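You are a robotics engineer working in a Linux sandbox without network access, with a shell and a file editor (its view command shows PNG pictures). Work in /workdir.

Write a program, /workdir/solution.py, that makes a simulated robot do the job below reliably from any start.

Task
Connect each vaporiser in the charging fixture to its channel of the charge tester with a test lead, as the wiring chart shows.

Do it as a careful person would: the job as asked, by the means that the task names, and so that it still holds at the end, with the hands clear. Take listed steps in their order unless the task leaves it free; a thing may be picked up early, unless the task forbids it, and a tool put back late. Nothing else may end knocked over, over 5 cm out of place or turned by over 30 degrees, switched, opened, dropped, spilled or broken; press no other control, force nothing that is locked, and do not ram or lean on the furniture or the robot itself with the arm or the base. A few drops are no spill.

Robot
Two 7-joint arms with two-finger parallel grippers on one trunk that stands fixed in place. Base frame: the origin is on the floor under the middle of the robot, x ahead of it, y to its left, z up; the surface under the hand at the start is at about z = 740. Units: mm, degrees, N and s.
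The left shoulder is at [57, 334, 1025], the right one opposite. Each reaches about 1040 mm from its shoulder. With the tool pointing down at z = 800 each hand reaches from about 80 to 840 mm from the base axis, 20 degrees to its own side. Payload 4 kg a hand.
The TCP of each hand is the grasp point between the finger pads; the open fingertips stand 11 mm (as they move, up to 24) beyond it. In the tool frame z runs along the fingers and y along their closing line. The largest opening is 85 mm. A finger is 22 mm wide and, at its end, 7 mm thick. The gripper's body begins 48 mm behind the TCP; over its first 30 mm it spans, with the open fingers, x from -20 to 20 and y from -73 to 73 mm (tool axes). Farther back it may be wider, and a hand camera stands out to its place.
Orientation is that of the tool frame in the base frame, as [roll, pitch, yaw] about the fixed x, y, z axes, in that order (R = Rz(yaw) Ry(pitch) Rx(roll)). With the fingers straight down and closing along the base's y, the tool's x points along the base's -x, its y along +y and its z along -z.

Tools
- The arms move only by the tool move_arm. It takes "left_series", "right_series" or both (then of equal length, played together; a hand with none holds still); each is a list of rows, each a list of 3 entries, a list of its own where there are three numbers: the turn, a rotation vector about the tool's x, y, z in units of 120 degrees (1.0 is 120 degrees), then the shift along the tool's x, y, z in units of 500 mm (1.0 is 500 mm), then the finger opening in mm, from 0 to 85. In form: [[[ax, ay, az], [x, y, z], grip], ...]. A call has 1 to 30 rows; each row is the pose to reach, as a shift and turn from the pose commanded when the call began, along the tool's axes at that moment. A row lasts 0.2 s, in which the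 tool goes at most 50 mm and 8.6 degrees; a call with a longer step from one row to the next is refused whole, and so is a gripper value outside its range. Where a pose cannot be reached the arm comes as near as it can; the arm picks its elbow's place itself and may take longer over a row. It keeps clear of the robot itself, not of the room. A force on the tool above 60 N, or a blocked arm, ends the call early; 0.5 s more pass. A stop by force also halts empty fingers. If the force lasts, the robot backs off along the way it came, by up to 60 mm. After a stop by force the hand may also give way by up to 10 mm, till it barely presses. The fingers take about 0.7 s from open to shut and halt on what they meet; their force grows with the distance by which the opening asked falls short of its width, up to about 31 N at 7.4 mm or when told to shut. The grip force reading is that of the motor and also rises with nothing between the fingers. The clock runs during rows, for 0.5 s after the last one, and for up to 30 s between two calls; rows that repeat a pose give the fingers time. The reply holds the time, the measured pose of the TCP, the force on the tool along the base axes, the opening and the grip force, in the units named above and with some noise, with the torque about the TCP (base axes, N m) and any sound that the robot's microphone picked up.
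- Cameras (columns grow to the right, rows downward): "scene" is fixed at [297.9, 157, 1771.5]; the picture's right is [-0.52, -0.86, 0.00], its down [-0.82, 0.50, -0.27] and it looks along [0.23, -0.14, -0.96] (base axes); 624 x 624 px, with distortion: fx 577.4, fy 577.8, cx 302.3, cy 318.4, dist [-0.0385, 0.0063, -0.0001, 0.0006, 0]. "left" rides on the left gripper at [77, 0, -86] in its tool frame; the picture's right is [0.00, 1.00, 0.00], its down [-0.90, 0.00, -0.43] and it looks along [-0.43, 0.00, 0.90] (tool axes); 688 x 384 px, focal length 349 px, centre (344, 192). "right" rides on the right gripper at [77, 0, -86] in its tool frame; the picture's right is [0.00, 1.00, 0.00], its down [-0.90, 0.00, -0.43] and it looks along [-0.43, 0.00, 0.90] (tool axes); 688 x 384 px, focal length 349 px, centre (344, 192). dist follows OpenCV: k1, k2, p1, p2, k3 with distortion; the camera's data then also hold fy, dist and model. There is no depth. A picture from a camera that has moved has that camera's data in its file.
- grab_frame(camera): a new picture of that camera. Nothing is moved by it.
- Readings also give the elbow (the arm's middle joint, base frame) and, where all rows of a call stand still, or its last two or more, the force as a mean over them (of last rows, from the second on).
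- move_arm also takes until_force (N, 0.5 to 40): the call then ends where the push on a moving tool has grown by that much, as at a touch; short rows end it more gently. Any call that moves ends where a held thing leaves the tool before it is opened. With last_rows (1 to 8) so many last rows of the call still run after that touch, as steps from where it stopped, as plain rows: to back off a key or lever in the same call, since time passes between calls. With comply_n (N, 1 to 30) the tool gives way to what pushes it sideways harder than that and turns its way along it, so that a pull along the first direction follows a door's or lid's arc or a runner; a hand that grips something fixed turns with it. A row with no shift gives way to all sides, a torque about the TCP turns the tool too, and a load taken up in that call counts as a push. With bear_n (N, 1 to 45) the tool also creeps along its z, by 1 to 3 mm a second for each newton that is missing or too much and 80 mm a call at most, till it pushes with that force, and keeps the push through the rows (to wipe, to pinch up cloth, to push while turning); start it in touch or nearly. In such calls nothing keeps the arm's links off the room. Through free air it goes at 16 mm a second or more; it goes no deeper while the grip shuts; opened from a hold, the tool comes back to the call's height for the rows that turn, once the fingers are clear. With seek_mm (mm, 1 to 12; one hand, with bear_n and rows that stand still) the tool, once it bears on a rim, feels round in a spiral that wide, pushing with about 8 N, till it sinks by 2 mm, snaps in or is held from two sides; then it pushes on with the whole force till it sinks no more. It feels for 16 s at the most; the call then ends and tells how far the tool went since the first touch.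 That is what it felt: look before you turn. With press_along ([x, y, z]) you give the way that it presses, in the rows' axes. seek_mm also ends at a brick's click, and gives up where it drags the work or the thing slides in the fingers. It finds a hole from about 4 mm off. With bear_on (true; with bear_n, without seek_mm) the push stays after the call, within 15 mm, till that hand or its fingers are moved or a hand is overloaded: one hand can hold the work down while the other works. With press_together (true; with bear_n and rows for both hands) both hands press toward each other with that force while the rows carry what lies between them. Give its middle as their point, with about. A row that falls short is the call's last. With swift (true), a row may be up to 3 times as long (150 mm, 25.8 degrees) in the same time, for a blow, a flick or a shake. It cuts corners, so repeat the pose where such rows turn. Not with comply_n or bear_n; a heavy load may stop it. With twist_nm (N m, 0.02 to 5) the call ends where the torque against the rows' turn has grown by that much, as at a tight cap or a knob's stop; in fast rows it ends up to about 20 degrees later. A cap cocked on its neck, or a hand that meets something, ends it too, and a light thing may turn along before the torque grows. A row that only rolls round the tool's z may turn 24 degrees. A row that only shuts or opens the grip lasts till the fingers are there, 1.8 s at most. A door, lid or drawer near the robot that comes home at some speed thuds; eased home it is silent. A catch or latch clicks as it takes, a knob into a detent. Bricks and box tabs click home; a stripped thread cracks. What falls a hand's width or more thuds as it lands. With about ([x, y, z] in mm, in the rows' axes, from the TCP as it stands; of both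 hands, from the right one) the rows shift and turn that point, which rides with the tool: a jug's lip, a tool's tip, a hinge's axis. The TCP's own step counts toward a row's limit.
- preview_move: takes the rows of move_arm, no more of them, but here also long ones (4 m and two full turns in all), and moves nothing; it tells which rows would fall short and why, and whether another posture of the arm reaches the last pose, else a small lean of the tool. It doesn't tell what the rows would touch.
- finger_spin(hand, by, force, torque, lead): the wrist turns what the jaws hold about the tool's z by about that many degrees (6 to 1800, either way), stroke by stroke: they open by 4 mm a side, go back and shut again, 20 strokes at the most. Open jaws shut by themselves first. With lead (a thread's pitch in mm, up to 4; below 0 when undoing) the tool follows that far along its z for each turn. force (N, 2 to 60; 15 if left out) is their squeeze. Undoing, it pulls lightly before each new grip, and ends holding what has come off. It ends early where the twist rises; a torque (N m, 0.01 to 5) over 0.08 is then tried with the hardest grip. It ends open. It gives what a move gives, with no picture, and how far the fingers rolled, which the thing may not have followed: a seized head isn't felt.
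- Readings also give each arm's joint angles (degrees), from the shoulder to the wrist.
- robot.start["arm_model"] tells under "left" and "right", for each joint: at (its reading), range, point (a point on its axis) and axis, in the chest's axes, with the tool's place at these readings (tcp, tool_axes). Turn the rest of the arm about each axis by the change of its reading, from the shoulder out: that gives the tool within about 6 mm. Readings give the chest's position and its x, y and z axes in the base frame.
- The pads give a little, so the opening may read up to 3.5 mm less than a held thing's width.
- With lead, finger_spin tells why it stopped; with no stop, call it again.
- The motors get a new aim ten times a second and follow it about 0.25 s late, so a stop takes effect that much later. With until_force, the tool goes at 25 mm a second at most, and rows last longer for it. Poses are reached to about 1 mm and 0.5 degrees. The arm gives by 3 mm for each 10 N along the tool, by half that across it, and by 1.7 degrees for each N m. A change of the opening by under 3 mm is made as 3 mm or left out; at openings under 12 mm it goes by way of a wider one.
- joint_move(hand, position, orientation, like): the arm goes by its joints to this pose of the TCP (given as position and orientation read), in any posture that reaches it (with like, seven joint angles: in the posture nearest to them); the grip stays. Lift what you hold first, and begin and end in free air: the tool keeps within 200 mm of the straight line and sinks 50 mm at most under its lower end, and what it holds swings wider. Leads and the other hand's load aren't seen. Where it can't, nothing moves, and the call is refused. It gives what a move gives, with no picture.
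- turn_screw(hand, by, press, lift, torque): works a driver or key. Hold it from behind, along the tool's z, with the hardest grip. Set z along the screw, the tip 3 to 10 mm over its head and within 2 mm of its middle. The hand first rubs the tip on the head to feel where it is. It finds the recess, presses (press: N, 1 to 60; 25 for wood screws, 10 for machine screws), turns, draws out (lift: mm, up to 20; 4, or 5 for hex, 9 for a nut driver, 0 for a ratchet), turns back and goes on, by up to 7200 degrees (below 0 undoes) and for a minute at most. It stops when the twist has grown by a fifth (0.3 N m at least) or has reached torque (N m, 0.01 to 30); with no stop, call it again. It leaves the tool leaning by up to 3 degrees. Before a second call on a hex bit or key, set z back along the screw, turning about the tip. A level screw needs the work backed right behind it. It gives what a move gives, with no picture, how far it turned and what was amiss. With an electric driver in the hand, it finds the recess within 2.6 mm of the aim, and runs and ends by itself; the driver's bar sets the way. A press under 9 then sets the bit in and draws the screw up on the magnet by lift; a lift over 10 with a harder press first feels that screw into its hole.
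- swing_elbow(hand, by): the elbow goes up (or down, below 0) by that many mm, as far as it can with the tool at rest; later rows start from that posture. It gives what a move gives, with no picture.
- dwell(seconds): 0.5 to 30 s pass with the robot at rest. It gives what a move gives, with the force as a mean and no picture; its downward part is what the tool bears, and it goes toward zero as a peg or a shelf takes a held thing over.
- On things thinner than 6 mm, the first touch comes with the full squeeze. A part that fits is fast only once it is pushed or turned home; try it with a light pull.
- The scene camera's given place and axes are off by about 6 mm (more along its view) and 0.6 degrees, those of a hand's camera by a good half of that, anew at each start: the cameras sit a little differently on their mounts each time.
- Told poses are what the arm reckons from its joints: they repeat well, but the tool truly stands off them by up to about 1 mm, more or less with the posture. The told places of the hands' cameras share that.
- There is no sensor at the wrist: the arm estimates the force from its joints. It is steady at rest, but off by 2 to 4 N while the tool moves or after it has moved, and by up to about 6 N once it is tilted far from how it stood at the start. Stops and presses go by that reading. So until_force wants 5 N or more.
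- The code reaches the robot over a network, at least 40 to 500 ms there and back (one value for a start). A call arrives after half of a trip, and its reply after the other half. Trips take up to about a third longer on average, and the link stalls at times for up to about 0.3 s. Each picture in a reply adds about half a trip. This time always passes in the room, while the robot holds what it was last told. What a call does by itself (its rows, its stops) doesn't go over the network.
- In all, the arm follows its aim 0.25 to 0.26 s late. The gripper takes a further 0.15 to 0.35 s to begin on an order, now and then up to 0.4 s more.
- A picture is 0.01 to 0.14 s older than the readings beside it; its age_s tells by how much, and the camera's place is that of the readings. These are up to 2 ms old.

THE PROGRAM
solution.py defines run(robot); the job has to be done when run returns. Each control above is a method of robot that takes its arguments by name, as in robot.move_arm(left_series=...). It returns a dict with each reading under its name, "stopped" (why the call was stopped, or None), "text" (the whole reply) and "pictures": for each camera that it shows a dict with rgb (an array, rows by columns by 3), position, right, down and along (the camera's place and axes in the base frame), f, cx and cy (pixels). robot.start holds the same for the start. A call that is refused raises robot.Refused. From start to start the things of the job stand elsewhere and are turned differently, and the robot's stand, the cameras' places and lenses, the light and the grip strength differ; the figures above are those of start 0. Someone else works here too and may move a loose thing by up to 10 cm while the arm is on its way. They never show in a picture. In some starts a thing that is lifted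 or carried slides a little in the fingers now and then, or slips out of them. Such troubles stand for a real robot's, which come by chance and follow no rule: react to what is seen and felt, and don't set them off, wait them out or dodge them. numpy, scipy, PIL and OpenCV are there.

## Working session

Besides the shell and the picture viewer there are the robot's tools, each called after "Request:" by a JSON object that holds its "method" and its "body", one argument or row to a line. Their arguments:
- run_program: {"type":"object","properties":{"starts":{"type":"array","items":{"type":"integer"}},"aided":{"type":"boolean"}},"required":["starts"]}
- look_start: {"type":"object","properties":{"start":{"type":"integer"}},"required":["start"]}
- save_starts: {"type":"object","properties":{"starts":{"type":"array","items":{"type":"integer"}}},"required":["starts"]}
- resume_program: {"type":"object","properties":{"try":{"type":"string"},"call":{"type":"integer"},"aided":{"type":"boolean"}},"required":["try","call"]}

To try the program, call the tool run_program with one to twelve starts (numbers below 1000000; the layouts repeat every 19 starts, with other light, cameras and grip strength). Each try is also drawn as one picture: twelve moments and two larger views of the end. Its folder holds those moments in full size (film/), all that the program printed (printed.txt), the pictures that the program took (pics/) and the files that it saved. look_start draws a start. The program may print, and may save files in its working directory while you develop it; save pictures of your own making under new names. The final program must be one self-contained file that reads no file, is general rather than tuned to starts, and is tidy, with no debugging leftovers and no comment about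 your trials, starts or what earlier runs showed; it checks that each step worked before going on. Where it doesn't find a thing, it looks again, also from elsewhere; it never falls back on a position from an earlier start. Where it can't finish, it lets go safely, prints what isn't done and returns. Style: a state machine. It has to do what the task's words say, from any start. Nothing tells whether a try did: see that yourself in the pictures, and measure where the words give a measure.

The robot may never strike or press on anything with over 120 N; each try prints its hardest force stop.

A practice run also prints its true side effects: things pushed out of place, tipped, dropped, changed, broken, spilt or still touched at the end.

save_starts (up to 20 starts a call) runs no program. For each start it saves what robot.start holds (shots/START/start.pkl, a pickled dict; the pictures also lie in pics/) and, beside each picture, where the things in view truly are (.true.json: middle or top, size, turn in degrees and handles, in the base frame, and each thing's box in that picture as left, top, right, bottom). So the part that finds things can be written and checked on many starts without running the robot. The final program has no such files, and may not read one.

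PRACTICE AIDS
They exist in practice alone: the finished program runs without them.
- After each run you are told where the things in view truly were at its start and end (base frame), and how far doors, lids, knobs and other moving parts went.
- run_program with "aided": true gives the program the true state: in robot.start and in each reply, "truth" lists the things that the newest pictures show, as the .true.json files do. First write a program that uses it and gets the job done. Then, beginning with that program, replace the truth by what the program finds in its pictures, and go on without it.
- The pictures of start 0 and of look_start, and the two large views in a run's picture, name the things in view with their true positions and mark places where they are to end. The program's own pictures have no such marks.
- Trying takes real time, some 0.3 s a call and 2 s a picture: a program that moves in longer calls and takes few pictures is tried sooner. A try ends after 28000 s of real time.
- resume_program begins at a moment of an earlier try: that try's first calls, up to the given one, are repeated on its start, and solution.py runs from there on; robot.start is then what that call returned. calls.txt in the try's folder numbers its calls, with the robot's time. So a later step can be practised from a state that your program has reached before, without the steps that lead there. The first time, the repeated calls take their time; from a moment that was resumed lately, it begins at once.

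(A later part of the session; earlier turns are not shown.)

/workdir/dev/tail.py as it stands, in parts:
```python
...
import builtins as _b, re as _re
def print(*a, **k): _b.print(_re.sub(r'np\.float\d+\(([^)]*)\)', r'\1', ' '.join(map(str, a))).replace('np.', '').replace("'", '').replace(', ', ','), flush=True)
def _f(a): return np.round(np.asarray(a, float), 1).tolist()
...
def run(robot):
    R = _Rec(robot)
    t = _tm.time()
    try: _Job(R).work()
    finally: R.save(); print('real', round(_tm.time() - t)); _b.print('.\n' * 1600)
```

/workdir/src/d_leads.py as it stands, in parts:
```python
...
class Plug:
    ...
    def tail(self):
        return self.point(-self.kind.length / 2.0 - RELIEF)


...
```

Request:
{"method": "run_program", "body": {
  "starts": [1,12,14,8],
  "aided": true
}}

```text
start 1: the program ran to its end; ended at 478 s after 380 calls; force stops 0; side effects: none; picture: runs/013_start1/film.png
truly, at the start (base frame, mm): test lead middle [254.0, 26.0, 742.0]; small plug middle [273.0, 254.0, 744.0], turned -5.0 degrees; large plug middle [236.0, -204.0, 744.0], turned 175.0 degrees; test lead middle [340.0, -35.0, 742.0]; small plug middle [372.0, 191.0, 744.0], turned -5.0 degrees; large plug middle [310.0, -263.0, 744.0], turned 172.0 degrees; test lead middle [348.0, -53.0, 743.0]; small plug middle [324.0, 170.0, 744.0], turned -7.0 degrees; large plug middle [421.0, -272.0, 745.0], turned -166.0 degrees; test lead middle [413.0, 49.0, 743.0]; small plug middle [471.0, 269.0, 744.0], turned -12.0 degrees; large plug middle [346.0, -171.0, 745.0], turned 163.0 degrees; test lead middle [423.0, -47.0, 742.0]; small plug middle [478.0, 175.0, 744.0], turned -14.0 degrees; large plug middle [369.0, -271.0, 744.0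], turned 172.0 degrees; pink vaporiser middle [492.0, -365.0, 795.0], turned -96.0 degrees
truly, at the end (base frame, mm): test lead middle [389.0, 119.0, 759.0]; small plug middle [494.0, 238.0, 780.0], turned -90.0 degrees; large plug middle [494.0, -11.0, 780.0], turned -90.0 degrees; test lead middle [410.0, 29.0, 762.0]; small plug middle [494.0, 190.0, 780.0], turned -90.0 degrees; large plug middle [494.0, -137.0, 780.0], turned -90.0 degrees; test lead middle [409.0, -17.0, 761.0]; small plug middle [494.0, 142.0, 780.0], turned -90.0 degrees; large plug middle [494.0, -179.0, 780.0], turned -90.0 degrees; test lead middle [391.0, 15.0, 755.0]; small plug middle [494.0, 94.0, 780.0], turned -90.0 degrees; large plug middle [494.0, -95.0, 780.0], turned -90.0 degrees; test lead middle [424.0, -47.0, 742.0]; small plug middle [488.0, 174.0, 744.0], turned -18.0 degrees; large plug middle [369.0, -271.0, 744.0], turned 172.0 degrees; pink vaporiser middle [492.0, -365.0, 795.0], turned -96.0 degrees

.
.
.
.
.
.
.
.
.
.
.
.
.
.
.
.
.
.
.
.
.
.
.
.
.
.
.
.
.
.
.
.
.
.
.
.
.
.
.
.
.
.
.
.
.
.
.
.
.
.
.
.
.
.
.
.
.
.
.
.
.
.
.
.
.
.
.
.
.
.
.
.
.
.
.
.
.
.
.
.
.
.
.
.
.
.
.
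.
.
.
.
.
.
.
.
.
.
.
.
.
.
.
.
.
.
.
.
.
.
.
.
.
.
.
.
.
.
.
.
.
.
.
.
.
.
.
.
.
.
.
.
.
.
.
.
.
.
.
.
.
.
.
.
.
.
.
.
.
.
.
.
.
.
.
.
.
.
.
.
.
.
.
.
.
.
.
.
.
.
.
.
.
.
.
.
.
.
.
.
.
.
.
.
.
.
.
.
.
.
.
.
.
.
.
.
.
.
.
.
.
.
.
.
.
.
.
.
.
.
.
.
.
.
.
.
.
.
.
.
.
.
.
.
.
.
.
.
.
.
.
.
.
.
.
.
.
.
.
.
.
.
.
.
.
.
.
.
.
.
.
.
.
.
.
.
.
.
.
.
.
.
.
.
.
.
.
.
.
.
.
.
.
.
.
.
.
.
.
.
.
.
.
.
.
.
.
.
.
.
.
.
.
.
.
.
.
.
.
.
.
.
.
.
.
.
.
.
.
.
.
.
.
.
.
.
.
.
.
.
.
.
.
.
.
.
.
.
.
.
.
.
.
.
.
.
.
.
.
.
.
.
.
.
.
.
.
.
.
.
.
.
.
.
.
.
.
.
.
.
.
.
.
.
.
.
.
.
.
.
.
.
.
.
.
.
.
.
.
.
.
.
.
.
.
.
.
.
.
.
.
.
.
.
.
.
.
.
.
.
.
.
.
.
.
.
.
.
.
.
.
.
.
.
.
.
.
.
.
.
.
.
.
.
.
.
.
.
.
.
.
.
.
.
.
.
.
.
.
.
.
.
.
.
.
.
.
.
.
.
.
.
.
.
.
.
.
.
.
.
.
.
.
.
.
.
.
.
.
.
.
.
.
.
.
.
.
.
.
.
.
.
.
.
.
.
.
.
.
.
.
.
.
.
.
.
.
.
.
.
.
.
.
.
.
.
.
.
.
.
.
.
.
.
.
.
.
.
.
.
.
.
.
.
.
.
.
.
.
.
.
.
.
.
.
.
.
.
.
.
.
.
.
.
.
.
.
.
.
.
.
.
.
.
.
.
.
.
.
.
.
.
.
.
.
.
.
.
.
.
.
.
.
.
.
.
.
.
.
.
.
.
.
.
.
.
.
.
.
.
.
.
.
.
.
.
.
.
.
.
.
.
.
.
.
.
.
.
.
.
.
.
.
.
.
.
.
.
.
.
.
.
.
.
.
.
.
.
.
.
.
.
.
.
.
.
.
.
.
.
.
.
.
.
.
.
.
.
.
.
.
.
.
.
.
.
.
.
.
.
.
.
.
.
.
.
.
.
.
.
.
.
.
.
.
.
.
.
.
.
.
.
.
.
.
.
.
.
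.
.
.
.
.
.
.
.
.
.
.
.
.
.
.
.
.
.
.
.
.
.
.
.
.
.
.
.
.
.
.
.
.
.
.
.
.
.
.
.
.
.
.
.
.
.
.
.
.
.
.
.
.
.
.
.
.
.
.
.
.
.
.
.
.
.
.
.
.
.
.
.
.
.
.
.
.
.
.
.
.
.
.
.
.
.
.
.
.
.
.
.
.
.
.
.
.
.
.
.
.
.
.
.
.
.
.
.
.
.
.
.
.
.
.
.
.
.
.
.
.
.
.
.
.
.
.
.
.
.
.
.
.
.
.
.
.
.
.
.
.
.
.
.
.
.
.
.
.
.
.
.
.
.
.
.
.
.
.
.
.
.
.
.
.
.
.
.
.
.
.
.
.
.
.
.
.
.
.
.
.
.
.
.
.
.
.
.
.
.
.
.
.
.
.
.
.
.
.
.
.
.
.
.
.
.
.
.
.
.
.
.
.
.
.
.
.
.
.
.
.
.
.
.
.
.
.
.
.
.
.
.
.
.
.
.
.
.
.
.
.
.
.
.
.
.
.
.
.
.
.
.
.
.
.
.
.
.
.
.
.
.
.
.
.
.
.
.
.
.
.
.
.
.
.
.
.
.
.
.
.
.
.
.
.
.
.
.
.
.
.
.
.
.
.
.
.
.
.
.
.
.
.
.
.
.
.
.
.
.
.
.
.
.
.
.
.
.
.
.
.
.
.
.
.
.
.
.
.
.
.
.
.
.
.
.
.
.
.
.
.
.
.
.
.
.
.
.
.
.
.
.
.
.
.
.
.
.
.
.
.
.
.
.
.
.
.
.
.
.
.
.
.
.
.
.
.
.
.
.
.
.
.
.
.
.
.
.
.
.
.
.
.
.
.
.
.
.
.
.
.
.
.
.
.
.
.
.
.
.
.
.
.
.
.
.
.
.
.
.
.
.
.
.
.
.
.
.
.
.
.
.
.
.
.
.
.
.
.
.
.
.
.
.
.
.
.
.
.
.
.
.
.
.
.
.
.
.
.
.
.
.
.
.
.
.
.
.
.
.
.
.
.
.
.
.
.
.
.
.
.
.
.
.
.
.
.
.
.
.
.
.
.
.
.
.
.
.
.
.
.
.
.
.
.
.
.
.
.
.
.
.
.
.
.
.
.
.
.
.
.
.
.
.
.
.
.
.
.
.
.
.
.
.
.
.
.
.
.
.
.
.
.
.
.
.
.
.
.
.
.
.
.
.
.
.
.
.
.
.
.
.

start 12: the program ran to its end; ended at 485 s after 382 calls; force stops 0; side effects: none; picture: runs/013_start12/film.png
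truly, at the start (base frame, mm): test lead middle [400.0, -73.0, 742.0]; small plug middle [378.0, 154.0, 744.0], turned 5.0 degrees; large plug middle [422.0, -303.0, 744.0], turned -175.0 degrees; test lead middle [520.0, -120.0, 742.0]; small plug middle [519.0, 109.0, 744.0], turned 1.0 degrees; large plug middle [524.0, -350.0, 744.0], turned -179.0 degrees; test lead middle [413.0, 14.0, 742.0]; small plug middle [381.0, 241.0, 744.0], turned 10.0 degrees; large plug middle [445.0, -215.0, 744.0], turned -172.0 degrees; test lead middle [484.0, -26.0, 742.0]; small plug middle [479.0, 203.0, 744.0], turned 1.0 degrees; large plug middle [489.0, -257.0, 744.0], turned -179.0 degrees; test lead middle [573.0, -48.0, 742.0]; small plug middle [583.0, 181.0, 744.0], turned -3.0 degrees; large plug middle [562.0, -278.0, 744.0], turned 177.0 degrees; pink vaporiser middle [592.0, -415.0, 795.0], turned -96.0 degrees
truly, at the end (base frame, mm): test lead middle [489.0, 69.0, 758.0]; small plug middle [594.0, 188.0, 780.0], turned -90.0 degrees; large plug middle [594.0, -61.0, 780.0], turned -90.0 degrees; test lead middle [490.0, -63.0, 755.0]; small plug middle [594.0, 44.0, 780.0], turned -90.0 degrees; large plug middle [594.0, -145.0, 780.0], turned -90.0 degrees; test lead middle [510.0, -22.0, 762.0]; small plug middle [594.0, 140.0, 780.0], turned -90.0 degrees; large plug middle [594.0, -187.0, 780.0], turned -90.0 degrees; test lead middle [508.0, -68.0, 760.0]; small plug middle [594.0, 92.0, 780.0], turned -89.0 degrees; large plug middle [594.0, -229.0, 780.0], turned -90.0 degrees; test lead middle [575.0, -48.0, 742.0]; small plug middle [590.0, 181.0, 744.0], turned -5.0 degrees; large plug middle [574.0, -279.0, 744.0], turned -176.0 degrees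; pink vaporiser middle [592.0, -415.0, 795.0], turned -96.0 degrees

.
.
.
.
.
.
.
.
.
.
.
.
.
.
.
.
.
.
.
.
.
.
.
.
.
.
.
.
.
.
.
.
.
.
.
.
.
.
.
.
.
.
.
.
.
.
.
.
.
.
.
.
.
.
.
.
.
.
.
.
.
.
.
.
.
.
.
.
.
.
.
.
.
.
.
.
.
.
.
.
.
.
.
.
.
.
.
.
.
.
.
.
.
.
.
.
.
.
.
.
.
.
.
.
.
.
.
.
.
.
.
.
.
.
.
.
.
.
.
.
.
.
.
.
.
.
.
.
.
.
.
.
.
.
.
.
.
.
.
.
.
.
.
.
.
.
.
.
.
.
.
.
.
.
.
.
.
.
.
.
.
.
.
.
.
.
.
.
.
.
.
.
.
.
.
.
.
.
.
.
.
.
.
.
.
.
.
.
.
.
.
.
.
.
.
.
.
.
.
.
.
.
.
.
.
.
.
.
.
.
.
.
.
.
.
.
.
.
.
.
.
.
.
.
.
.
.
.
.
.
.
.
.
.
.
.
.
.
.
.
.
.
.
.
.
.
.
.
.
.
.
.
.
.
.
.
.
.
.
.
.
.
.
.
.
.
.
.
.
.
.
.
.
.
.
.
.
.
.
.
.
.
.
.
.
.
.
.
.
.
.
.
.
.
.
.
.
.
.
.
.
.
.
.
.
.
.
.
.
.
.
.
.
.
.
.
.
.
.
.
.
.
.
.
.
.
.
.
.
.
.
.
.
.
.
.
.
.
.
.
.
.
.
.
.
.
.
.
.
.
.
.
.
.
.
.
.
.
.
.
.
.
.
.
.
.
.
.
.
.
.
.
.
.
.
.
.
.
.
.
.
.
.
.
.
.
.
.
.
.
.
.
.
.
.
.
.
.
.
.
.
.
.
.
.
.
.
.
.
.
.
.
.
.
.
.
.
.
.
.
.
.
.
.
.
.
.
.
.
.
.
.
.
.
.
.
.
.
.
.
.
.
.
.
.
.
.
.
.
.
.
.
.
.
.
.
.
.
.
.
.
.
.
.
.
.
.
.
.
.
.
.
.
.
.
.
.
.
.
.
.
.
.
.
.
.
.
.
.
.
.
.
.
.
.
.
.
.
.
.
.
.
.
.
.
.
.
.
.
.
.
.
.
.
.
.
.
.
.
.
.
.
.
.
.
.
.
.
.
.
.
.
.
.
.
.
.
.
.
.
.
.
.
.
.
.
.
.
.
.
.
.
.
.
.
.
.
.
.
.
.
.
.
.
.
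.
.
.
.
.
.
.
.
.
.
.
.
.
.
.
.
.
.
.
.
.
.
.
.
.
.
.
.
.
.
.
.
.
.
.
.
.
.
.
.
.
.
.
.
.
.
.
.
.
.
.
.
.
.
.
.
.
.
.
.
.
.
.
.
.
.
.
.
.
.
.
.
.
.
.
.
.
.
.
.
.
.
.
.
.
.
.
.
.
.
.
.
.
.
.
.
.
.
.
.
.
.
.
.
.
.
.
.
.
.
.
.
.
.
.
.
.
.
.
.
.
.
.
.
.
.
.
.
.
.
.
.
.
.
.
.
.
.
.
.
.
.
.
.
.
.
.
.
.
.
.
.
.
.
.
.
.
.
.
.
.
.
.
.
.
.
.
.
.
.
.
.
.
.
.
.
.
.
.
.
.
.
.
.
.
.
.
.
.
.
.
.
.
.
.
.
.
.
.
.
.
.
.
.
.
.
.
.
.
.
.
.
.
.
.
.
.
.
.
.
.
.
.
.
.
.
.
.
.
.
.
.
.
.
.
.
.
.
.
.
.
.
.
.
.
.
.
.
.
.
.
.
.
.
.
.
.
.
.
.
.
.
.
.
.
.
.
.
.
.
.
.
.
.
.
.
.
.
.
.
.
.
.
.
.
.
.
.
.
.
.
.
.
.
.
.
.
.
.
.
.
.
.
.
.
.
.
.
.
.
.
.
.
.
.
.
.
.
.
.
.
.
.
.
.
.
.
.
.
.
.
.
.
.
.
.
.
.
.
.
.
.
.
.
.
.
.
.
.
.
.
.
.
.
.
.
.
.
.
.
.
.
.
.
.
.
.
.
.
.
.
.
.
.
.
.
.
.
.
.
.
.
.
.
.
.
.
.
.
.
.
.
.
.
.
.
.
.
.
.
.
.
.
.
.
.
.
.
.
.
.
.
.
.
.
.
.
.
.
.
.
.
.
.
.
.
.
.
.
.
.
.
.
.
.
.
.
.
.
.
.
.
.
.
.
.
.
.
.
.
.
.
.
.
.
.
.
.
.
.
.
.
.
.
.
.
.
.
.
.
.
.
.
.
.
.
.
.
.
.
.
.
.
.
.
.
.
.
.
.
.
.
.
.
.
.
.
.
.
.
.
.
.
.
.
.
.
.
.
.
.
.
.
.
.
.
.
.
.
.
.
.
.
.
.
.
.
.
.
.
.
.
.
.
.
.
.
.
.
.
.
.
.
.
.
.
.
.
.
.
.
.
.
.
.
.
.
.
.
.
.
.
.
.
.
.
.
.
.
.
.
.
.
.
.
.
.
.
.
.
.
.
.
.
.
.
.
.
.
.
.
.
.
.
.
.
.
.
.
.
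.
.
.
.
.
.
.
.
.
.
.
.
.
.
.
.
.
.
.
.
.
.
.
.
.
.
.
.
.
.
.
.
.
.
.
.
.
.
.
.
.
.
.
.
.
.
.
.
.
.
.
.
.
.
.
.
.
.
.
.
.
.
.
.
.
.
.
.
.
.
.
.
.
.
.
.
.
.
.
.
.
.
.
.

start 14: the program ran to its end; ended at 405 s after 378 calls; force stops 0; side effects: none; picture: runs/013_start14/film.png
truly, at the start (base frame, mm): test lead middle [432.0, -43.0, 743.0]; small plug middle [389.0, 181.0, 744.0], turned 11.0 degrees; large plug middle [472.0, -269.0, 744.0], turned -170.0 degrees; test lead middle [424.0, 46.0, 742.0]; small plug middle [461.0, 271.0, 744.0], turned -9.0 degrees; large plug middle [387.0, -182.0, 744.0], turned 171.0 degrees; test lead middle [585.0, -14.0, 742.0]; small plug middle [613.0, 213.0, 744.0], turned -7.0 degrees; large plug middle [559.0, -243.0, 744.0], turned 173.0 degrees; test lead middle [534.0, 39.0, 742.0]; small plug middle [551.0, 267.0, 744.0], turned -4.0 degrees; large plug middle [517.0, -192.0, 744.0], turned 176.0 degrees; test lead middle [626.0, 65.0, 742.0]; small plug middle [629.0, 294.0, 744.0], turned -1.0 degrees; large plug middle [620.0, -165.0, 744.0], turned 179.0 degrees; pink vaporiser middle [642.0, -365.0, 795.0], turned -96.0 degrees
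truly, at the end (base frame, mm): test lead middle [559.0, 29.0, 762.0]; small plug middle [644.0, 190.0, 780.0], turned -90.0 degrees; large plug middle [644.0, -137.0, 780.0], turned -90.0 degrees; test lead middle [540.0, 117.0, 758.0]; small plug middle [644.0, 238.0, 780.0], turned -90.0 degrees; large plug middle [644.0, -11.0, 780.0], turned -90.0 degrees; test lead middle [539.0, -2.0, 755.0]; small plug middle [644.0, 94.0, 780.0], turned -91.0 degrees; large plug middle [644.0, -95.0, 780.0], turned -90.0 degrees; test lead middle [558.0, -18.0, 761.0]; small plug middle [644.0, 142.0, 780.0], turned -90.0 degrees; large plug middle [644.0, -179.0, 780.0], turned -90.0 degrees; test lead middle [626.0, 65.0, 742.0]; small plug middle [629.0, 294.0, 744.0], turned -1.0 degrees; large plug middle [620.0, -165.0, 744.0], turned 179.0 degrees; pink vaporiser middle [642.0, -365.0, 795.0], turned -96.0 degrees

.
.
.
.
.
.
.
.
.
.
.
.
.
.
.
.
.
.
.
.
.
.
.
.
.
.
.
.
.
.
.
.
.
.
.
.
.
.
.
.
.
.
.
.
.
.
.
.
.
.
.
.
.
.
.
.
.
.
.
.
.
.
.
.
.
.
.
.
.
.
.
.
.
.
.
.
.
.
.
.
.
.
.
.
.
.
.
.
.
.
.
.
.
.
.
.
.
.
.
.
.
.
.
.
.
.
.
.
.
.
.
.
.
.
.
.
.
.
.
.
.
.
.
.
.
.
.
.
.
.
.
.
.
.
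.
.
.
.
.
.
.
.
.
.
.
.
.
.
.
.
.
.
.
.
.
.
.
.
.
.
.
.
.
.
.
.
.
.
.
.
.
.
.
.
.
.
.
.
.
.
.
.
.
.
.
.
.
.
.
.
.
.
.
.
.
.
.
.
.
.
.
.
.
.
.
.
.
.
.
.
.
.
.
.
.
.
.
.
.
.
.
.
.
.
.
.
.
.
.
.
.
.
.
.
.
.
.
.
.
.
.
.
.
.
.
.
.
.
.
.
.
.
.
.
.
.
.
.
.
.
.
.
.
.
.
.
.
.
.
.
.
.
.
.
.
.
.
.
.
.
.
.
.
.
.
.
.
.
.
.
.
.
.
.
.
.
.
.
.
.
.
.
.
.
.
.
.
.
.
.
.
.
.
.
.
.
.
.
.
.
.
.
.
.
.
.
.
.
.
.
.
.
.
.
.
.
.
.
.
.
.
.
.
.
.
.
.
.
.
.
.
.
.
.
.
.
.
.
.
.
.
.
.
.
.
.
.
.
.
.
.
.
.
.
.
.
.
.
.
.
.
.
.
.
.
.
.
.
.
.
.
.
.
.
.
.
.
.
.
.
.
.
.
.
.
.
.
.
.
.
.
.
.
.
.
.
.
.
.
.
.
.
.
.
.
.
.
.
.
.
.
.
.
.
.
.
.
.
.
.
.
.
.
.
.
.
.
.
.
.
.
.
.
.
.
.
.
.
.
.
.
.
.
.
.
.
.
.
.
.
.
.
.
.
.
.
.
.
.
.
.
.
.
.
.
.
.
.
.
.
.
.
.
.
.
.
.
.
.
.
.
.
.
.
.
.
.
.
.
.
.
.
.
.
.
.
.
.
.
.
.
.
.
.
.
.
.
.
.
.
.
.
.
.
.
.
.
.
.
.
.
.
.
.
.
.
.
.
.
.
.
.
.
.
.
.
.
.
.
.
.
.
.
.
.
.
.
.
.
.
.
.
.
.
.
.
.
.
.
.
.
.
.
.
.
.
.
.
.
.
.
.
.
.
.
.
.
.
.
.
.
.
.
.
.
.
.
.
.
.
.
.
.
.
.
.
.
.
.
.
.
.
.
.
.
.
.
.
.
.
.
.
.
.
.
.
.
.
.
.
.
.
.
.
.
.
.
.
.
.
.
.
.
.
.
.
.
.
.
.
.
.
.
.
.
.
.
.
.
.
.
.
.
.
.
.
.
.
.
.
.
.
.
.
.
.
.
.
.
.
.
.
.
.
.
.
.
.
.
.
.
.
.
.
.
.
.
.
.
.
.
.
.
.
.
.
.
.
.
.
.
.
.
.
.
.
.
.
.
.
.
.
.
.
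.
.
.
.
.
.
.
.
.
.
.
.
.
.
.
.
.
.
.
.
.
.
.
.
.
.
.
.
.
.
.
.
.
.
.
.
.
.
.
.
.
.
.
.
.
.
.
.
.
.
.
.
.
.
.
.
.
.
.
.
.
.
.
.
.
.
.
.
.
.
.
.
.
.
.
.
.
.
.
.
.
.
.
.
.
.
.
.
.
.
.
.
.
.
.
.
.
.
.
.
.
.
.
.
.
.
.
.
.
.
.
.
.
.
.
.
.
.
.
.
.
.
.
.
.
.
.
.
.
.
.
.
.
.
.
.
.
.
.
.
.
.
.
.
.
.
.
.
.
.
.
.
.
.
.
.
.
.
.
.
.
.
.
.
.
.
.
.
.
.
.
.
.
.
.
.
.
.
.
.
.
.
.
.
.
.
.
.
.
.
.
.
.
.
.
.
.
.
.
.
.
.
.
.
.
.
.
.
.
.
.
.
.
.
.
.
.
.
.
.
.
.
.
.
.
.
.
.
.
.
.
.
.
.
.
.
.
.
.
.
.
.
.
.
.
.
.
.
.
.
.
.
.
.
.
.
.
.
.
.
.
.
.
.
.
.
.
.
.
.
.
.
.
.
.
.
.
.
.
.
.
.
.
.
.
.
.
.
.
.
.
.
.
.
.
.
.
.
.
.
.
.
.
.
.
.
.
.
.
.
.
.
.
.
.
.
.
.
.
.
.
.
.
.
.
.
.
.
.
.
.
.
.
.
.
.
.
.
.
.
.
.
.
.
.
.
.
.
.
.
.
.
.
.
.
.
.
.
.
.
.
.
.
.
.
.
.
.
.
.
.
.
.
.
.
.
.
.
.
.
.
.
.
.
.
.
.
.
.
.
.
.
.
.
.
.
.
.
.
.
.
.
.
.
.
.
.
.
.
.
.
.
.
.
.
.
.
.
.
.
.
.
.
.
.
.
.
.
.
.
.
.
.
.
.
.
.
.
.
.
.
.
.
.
.
.
.
.
.
.
.
.
.
.
.
.
.
.
.
.
.
.
.
.
.
.
.
.
.
.
.
.
.
.
.
.
.
.
.
.
.
.
.
.
.
.
.
.
.
.
.
.
.
.
.
.
.
.
.
.
.
.
.
.
.
.
.
.
.
.
.
.
.
.
.

start 8: the program ran to its end; ended at 529 s after 380 calls; force stops 0; side effects: none; picture: runs/013_start8/film.png
truly, at the start (base frame, mm): test lead middle [451.0, 70.0, 742.0]; small plug middle [459.0, 296.0, 746.0], turned -7.0 degrees; large plug middle [448.0, -159.0, 744.0], turned 179.0 degrees; test lead middle [403.0, 103.0, 742.0]; small plug middle [399.0, 332.0, 744.0], turned 1.0 degrees; large plug middle [408.0, -128.0, 744.0], turned -179.0 degrees; test lead middle [533.0, 66.0, 742.0]; small plug middle [562.0, 293.0, 744.0], turned -7.0 degrees; large plug middle [506.0, -163.0, 744.0], turned 173.0 degrees; test lead middle [463.0, 141.0, 743.0]; small plug middle [468.0, 368.0, 744.0], turned -1.0 degrees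; large plug middle [464.0, -89.0, 745.0], turned -177.0 degrees; test lead middle [567.0, 166.0, 742.0]; small plug middle [577.0, 395.0, 744.0], turned -3.0 degrees; large plug middle [554.0, -64.0, 744.0], turned 177.0 degrees; pink vaporiser middle [592.0, -265.0, 795.0], turned -96.0 degrees
truly, at the end (base frame, mm): test lead middle [510.0, 129.0, 761.0]; large plug middle [594.0, -37.0, 780.0], turned -90.0 degrees; test lead middle [491.0, 217.0, 758.0]; large plug middle [594.0, 89.0, 780.0], turned -90.0 degrees; test lead middle [498.0, 84.0, 755.0]; small plug middle [594.0, 194.0, 780.0], turned -90.0 degrees; large plug middle [594.0, 5.0, 780.0], turned -90.0 degrees; test lead middle [509.0, 82.0, 759.0]; small plug middle [594.0, 242.0, 780.0], turned -90.0 degrees; large plug middle [594.0, -79.0, 780.0], turned -90.0 degrees; test lead middle [568.0, 166.0, 742.0]; large plug middle [554.0, -65.0, 744.0], turned 179.0 degrees; pink vaporiser middle [592.0, -265.0, 795.0], turned -96.0 degrees; orange vaporiser middle [592.0, -335.0, 795.0], turned -91.0 degrees; orange vaporiser middle [592.0, -405.0, 795.0], turned -90.0 degrees; teal vaporiser middle [652.0, -265.0, 795.0], turned -93.0 degrees

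.
.
.
.
.
.
.
.
.
.
.
.
.
.
.
.
.
.
.
.
.
.
.
.
.
.
.
.
.
.
.
.
.
.
.
.
.
.
.
.
.
.
.
.
.
.
.
.
.
.
.
.
.
.
.
.
.
.
.
.
.
.
.
.
.
.
.
.
.
.
.
.
.
.
.
.
.
.
.
.
.
.
.
.
.
.
.
.
.
.
.
.
.
.
.
.
.
.
.
.
.
.
.
.
.
.
.
.
.
.
.
.
.
.
.
.
.
.
.
.
.
.
.
.
.
.
.
.
.
.
.
.
.
.
.
.
.
.
.
.
.
.
.
.
.
.
.
.
.
.
.
.
.
.
.
.
.
.
.
.
.
.
.
.
.
.
.
.
.
.
.
.
.
.
.
.
.
.
.
.
.
.
.
.
.
.
.
.
.
.
.
.
.
.
.
.
.
.
.
.
.
.
.
.
.
.
.
.
.
.
.
.
.
.
.
.
.
.
.
.
.
.
.
.
.
.
.
.
.
.
.
.
.
.
.
.
.
.
.
.
.
.
.
.
.
.
.
.
.
.
.
.
.
.
.
.
.
.
.
.
.
.
.
.
.
.
.
.
.
.
.
.
.
.
.
.
.
.
.
.
.
.
.
.
.
.
.
.
.
.
.
.
.
.
.
.
.
.
.
.
.
.
.
.
.
.
.
.
.
.
.
.
.
.
.
.
.
.
.
.
.
.
.
.
.
.
.
.
.
.
.
.
.
.
.
.
.
.
.
.
.
.
.
.
.
.
.
.
.
.
.
.
.
.
.
.
.
.
.
.
.
.
.
.
.
.
.
.
.
.
.
.
.
.
.
.
.
.
.
.
.
.
.
.
.
.
.
.
.
.
.
.
.
.
.
.
.
.
.
.
.
.
.
.
.
.
.
.
.
.
.
.
.
.
.
.
.
.
.
.
.
.
.
.
.
.
.
.
.
.
.
.
.
.
.
.
.
.
.
.
.
.
.
.
.
.
.
.
.
.
.
.
.
.
.
.
.
.
.
.
.
.
.
.
.
.
.
.
.
.
.
.
.
.
.
.
.
.
.
.
.
.
.
.
.
.
.
.
.
.
.
.
.
.
.
.
.
.
.
.
.
.
.
.
.
.
.
.
.
.
.
.
.
.
.
.
.
.
.
.
.
.
.
.
.
.
.
.
.
.
.
.
.
.
.
.
.
.
.
.
.
.
.
.
.
.
.
.
.
.
.
.
.
.
.
.
.
.
.
.
.
.
.
.
.
.
.
.
.
.
.
.
.
.
.
.
.
.
.
.
.
.
.
.
.
.
.
.
.
.
.
.
.
.
.
.
.
.
.
.
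.
.
.
.
.
.
.
.
.
.
.
.
.
.
.
.
.
.
.
.
.
.
.
.
.
.
.
.
.
.
.
.
.
.
.
.
.
.
.
.
.
.
.
.
.
.
.
.
.
.
.
.
.
.
.
.
.
.
.
.
.
.
.
.
.
.
.
.
.
.
.
.
.
.
.
.
.
.
.
.
.
.
.
.
.
.
.
.
.
.
.
.
.
.
.
.
.
.
.
.
.
.
.
.
.
.
.
.
.
.
.
.
.
.
.
.
.
.
.
.
.
.
.
.
.
.
.
.
.
.
.
.
.
.
.
.
.
.
.
.
.
.
.
.
.
.
.
.
.
.
.
.
.
.
.
.
.
.
.
.
.
.
.
.
.
.
.
.
.
.
.
.
.
.
.
.
.
.
.
.
.
.
.
.
.
.
.
.
.
.
.
.
.
.
.
.
.
.
.
.
.
.
.
.
.
.
.
.
.
.
.
.
.
.
.
.
.
.
.
.
.
.
.
.
.
.
.
.
.
.
.
.
.
.
.
.
.
.
.
.
.
.
.
.
.
.
.
.
.
.
.
.
.
.
.
.
.
.
.
.
.
.
.
.
.
.
.
.
.
.
.
.
.
.
.
.
.
.
.
.
.
.
.
.
.
.
.
.
.
.
.
.
.
.
.
.
.
.
.
.
.
.
.
.
.
.
.
.
.
.
.
.
.
.
.
.
.
.
.
.
.
.
.
.
.
.
.
.
.
.
.
.
.
.
.
.
.
.
.
.
.
.
.
.
.
.
.
.
.
.
.
.
.
.
.
.
.
.
.
.
.
.
.
.
.
.
.
.
.
.
.
.
.
.
.
.
.
.
.
.
.
.
.
.
.
.
.
.
.
.
.
.
.
.
.
.
.
.
.
.
.
.
.
.
.
.
.
.
.
.
.
.
.
.
.
.
.
.
.
.
.
.
.
.
.
.
.
.
.
.
.
.
.
.
.
.
.
.
.
.
.
.
.
.
.
.
.
.
.
.
.
.
.
.
.
.
.
.
.
.
.
.
.
.
.
.
.
.
.
.
.
.
.
.
.
.
.
.
.
.
.
.
.
.
.
.
.
.
.
.
.
.
.
.
.
.
.
.
.
.
.
.
.
.
.
.
.
.
.
.
.
.
.
.
.
.
.
.
.
.
.
.
.
.
.
.
.
.
.
.
.
.
.
.
.
.
.
.
.
.
.
.
.
.
.
.
.
.
.
.
.
.
.
.
.
.
.
.
.
.
.
.
.
.
.
.
.
.
.
.
.
.
.
.
.
.
.
.
.
.
.
.
.
.
.
.
.
.
.
.
.
.
.
.
.
.
.
.
.
.
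.
.
.
.
.
.
.
.
.
.
.
.
.
.
.
.
.
.
.
.
.
.
.
.
.
.
.
.
.
.
.
.
.
.
.
.
.
.
.
.
.
.
.
.
.
.
.
.
.
```

```bash
cd /workdir; python3 - <<'E'
p='dev/tail.py'; s=open(p).read()
s=s.replace("; _b.print('.\\n' * 1600)","")
s=s.replace("def print(*a, **k): _b.print(","_out = open('log.txt', 'w')\ndef print(*a, **k): _b.print(").replace(".replace(', ', ','), flush=True)",".replace(', ', ','), flush=True, file=_out)")
open(p,'w').write(s)
E
grep -n "_b.print" dev/tail.py | cut -c1-120; for s in 1 12 14 8; do echo == $s; grep -v '^\.$' runs/013_start$s/printed.txt | grep -v "release\|leads\|lift ->" | sed -n '6,11p' | cut -c1-230; grep real runs/013_start$s/printed.txt; done
```

```text
5:def print(*a, **k): _b.print(_re.sub(r'np\.float\d+\(([^)]*)\)', r'\1', ' '.join(map(str, a))).replace('np.', '').repl
== 1
[28] 35s survey -> pick (False_,[([472.0,175.2,769.1] y76 t0 r-12,23.0,19),([369.2,-266.8,765.2] y-98 t0 r0,27.0,-1)])
[35] 49s pick -> let_go ([([472.3,175.2,769.1] y74 t0 r-12,23.0,0.98),([369.4,-265.8,765.2] y-98 t0 r0,27.0,0.96)],[([-2.1,0.0,27.7],0.0),([-4.2,0.0,20.8],16.6)])
[36] 52s let_go -> survey 
[46] 60s survey -> pick (False_,[([474.8,174.5,768.9] y74 t0 r-15,17.0,27),([368.7,-267.0,765.2] y-98 t0 r0,27.0,-1)])
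[55] 75s pick -> let_go ([([475.8,175.5,768.9] y73 t0 r-15,17.0,0.99),([369.3,-266.3,765.2] y-98 t0 r0,27.0,0.96)],[([-1.8,0.0,27.5],0.0),([-4.4,-0.0,19.9],16.6)])
[56] 77s let_go -> survey 
real 497
== 12
[32] 41s survey -> pick (True_,[([576.3,179.1,768.7] y86 t0 r-15,17.0,27),([557.2,-274.5,768.8] y-92 t0 r12,27.0,20)])
[41] 56s pick -> let_go ([([576.8,179.1,768.7] y86 t0 r-15,17.0,0.97),([558.5,-273.8,768.8] y-92 t0 r12,27.0,0.97)],[([-2.4,0.0,27.0],0.0),([-5.1,-0.0,27.6],0.0)])
[42] 58s let_go -> survey 
[52] 67s survey -> pick (True_,[([518.5,107.7,765.3] y91 t0 r0,23.0,-1),([522.3,-346.5,766.4] y-90 t0 r4,27.0,6)])
[61] 83s pick -> lift ([([518.9,107.2,765.3] y91 t0 r0,23.0,0.97),([524.9,-346.0,765.0] y-89 t0 r0,27.0,0.94)],[([-1.3,-0.0,20.7],12.8),([-4.2,0.0,20.8],16.7)])
[63] 88s carry -> insert [([-0.2,0.8,-0.7],1,90),13.2,([-0.8,-0.1,0.0],-1,90),17.2]
real 491
== 14
[28] 34s survey -> pick (True_,[([609.9,212.8,767.4] y82 t0 r-8,23.0,12),([559.2,-238.7,764.8] y-97 t0 r0,27.0,-1)])
[37] 48s pick -> lift ([([610.6,212.1,767.4] y84 t0 r-8,23.0,0.93),([559.5,-238.0,764.8] y-97 t0 r0,27.0,0.92)],[([-1.7,0.0,23.5],13.3),([-3.8,-0.0,20.5],16.9)])
[39] 54s carry -> insert [([-1.3,0.4,-0.3],0,90),13.5,([1.1,-0.2,-0.0],-1,91),17.2]
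    push small 0 0 False plug-socket [-16.7,0.0,1.0] tilt -2.0 [-2.7,-0.8,-0.4]
    push small 2 0 False plug-socket [-14.4,0.2,1.1] tilt -1.3 [6.7,-2.3,-3.4]
    push small -2 0 True plug-socket [-12.0,0.1,0.0] tilt -0.4 [4.1,-1.3,-1.6]
real 462
== 8
[28] 41s survey -> pick (True_,[([558.1,290.9,767.6] y83 t0 r-8,23.0,12),([506.4,-158.9,765.0] y-96 t0 r0,27.0,-1)])
[37] 57s pick -> lift ([([558.8,291.0,767.6] y83 t0 r-8,23.0,0.96),([506.3,-158.6,765.0] y-97 t0 r0,27.0,0.98)],[([-2.7,-0.0,24.4],13.3),([-3.9,0.0,20.8],16.8)])
[39] 63s carry -> insert [([0.1,0.3,0.4],1,91),13.3,([0.8,0.4,-1.3],-1,90),17.1]
    push small 0 0 True plug-socket [-8.9,-0.5,-0.3] tilt -2.0 [1.1,0.1,-0.8]
    push large 0 0 True plug-socket [-13.5,0.2,1.2] tilt -1.7 [-2.5,0.9,-0.2]
[64] 98s survey -> pick (True_,[([571.9,393.1,768.9] y87 t0 r-12,23.0,19),([550.8,-60.1,767.6] y-92 t0 r8,27.0,13)])
real 516
```

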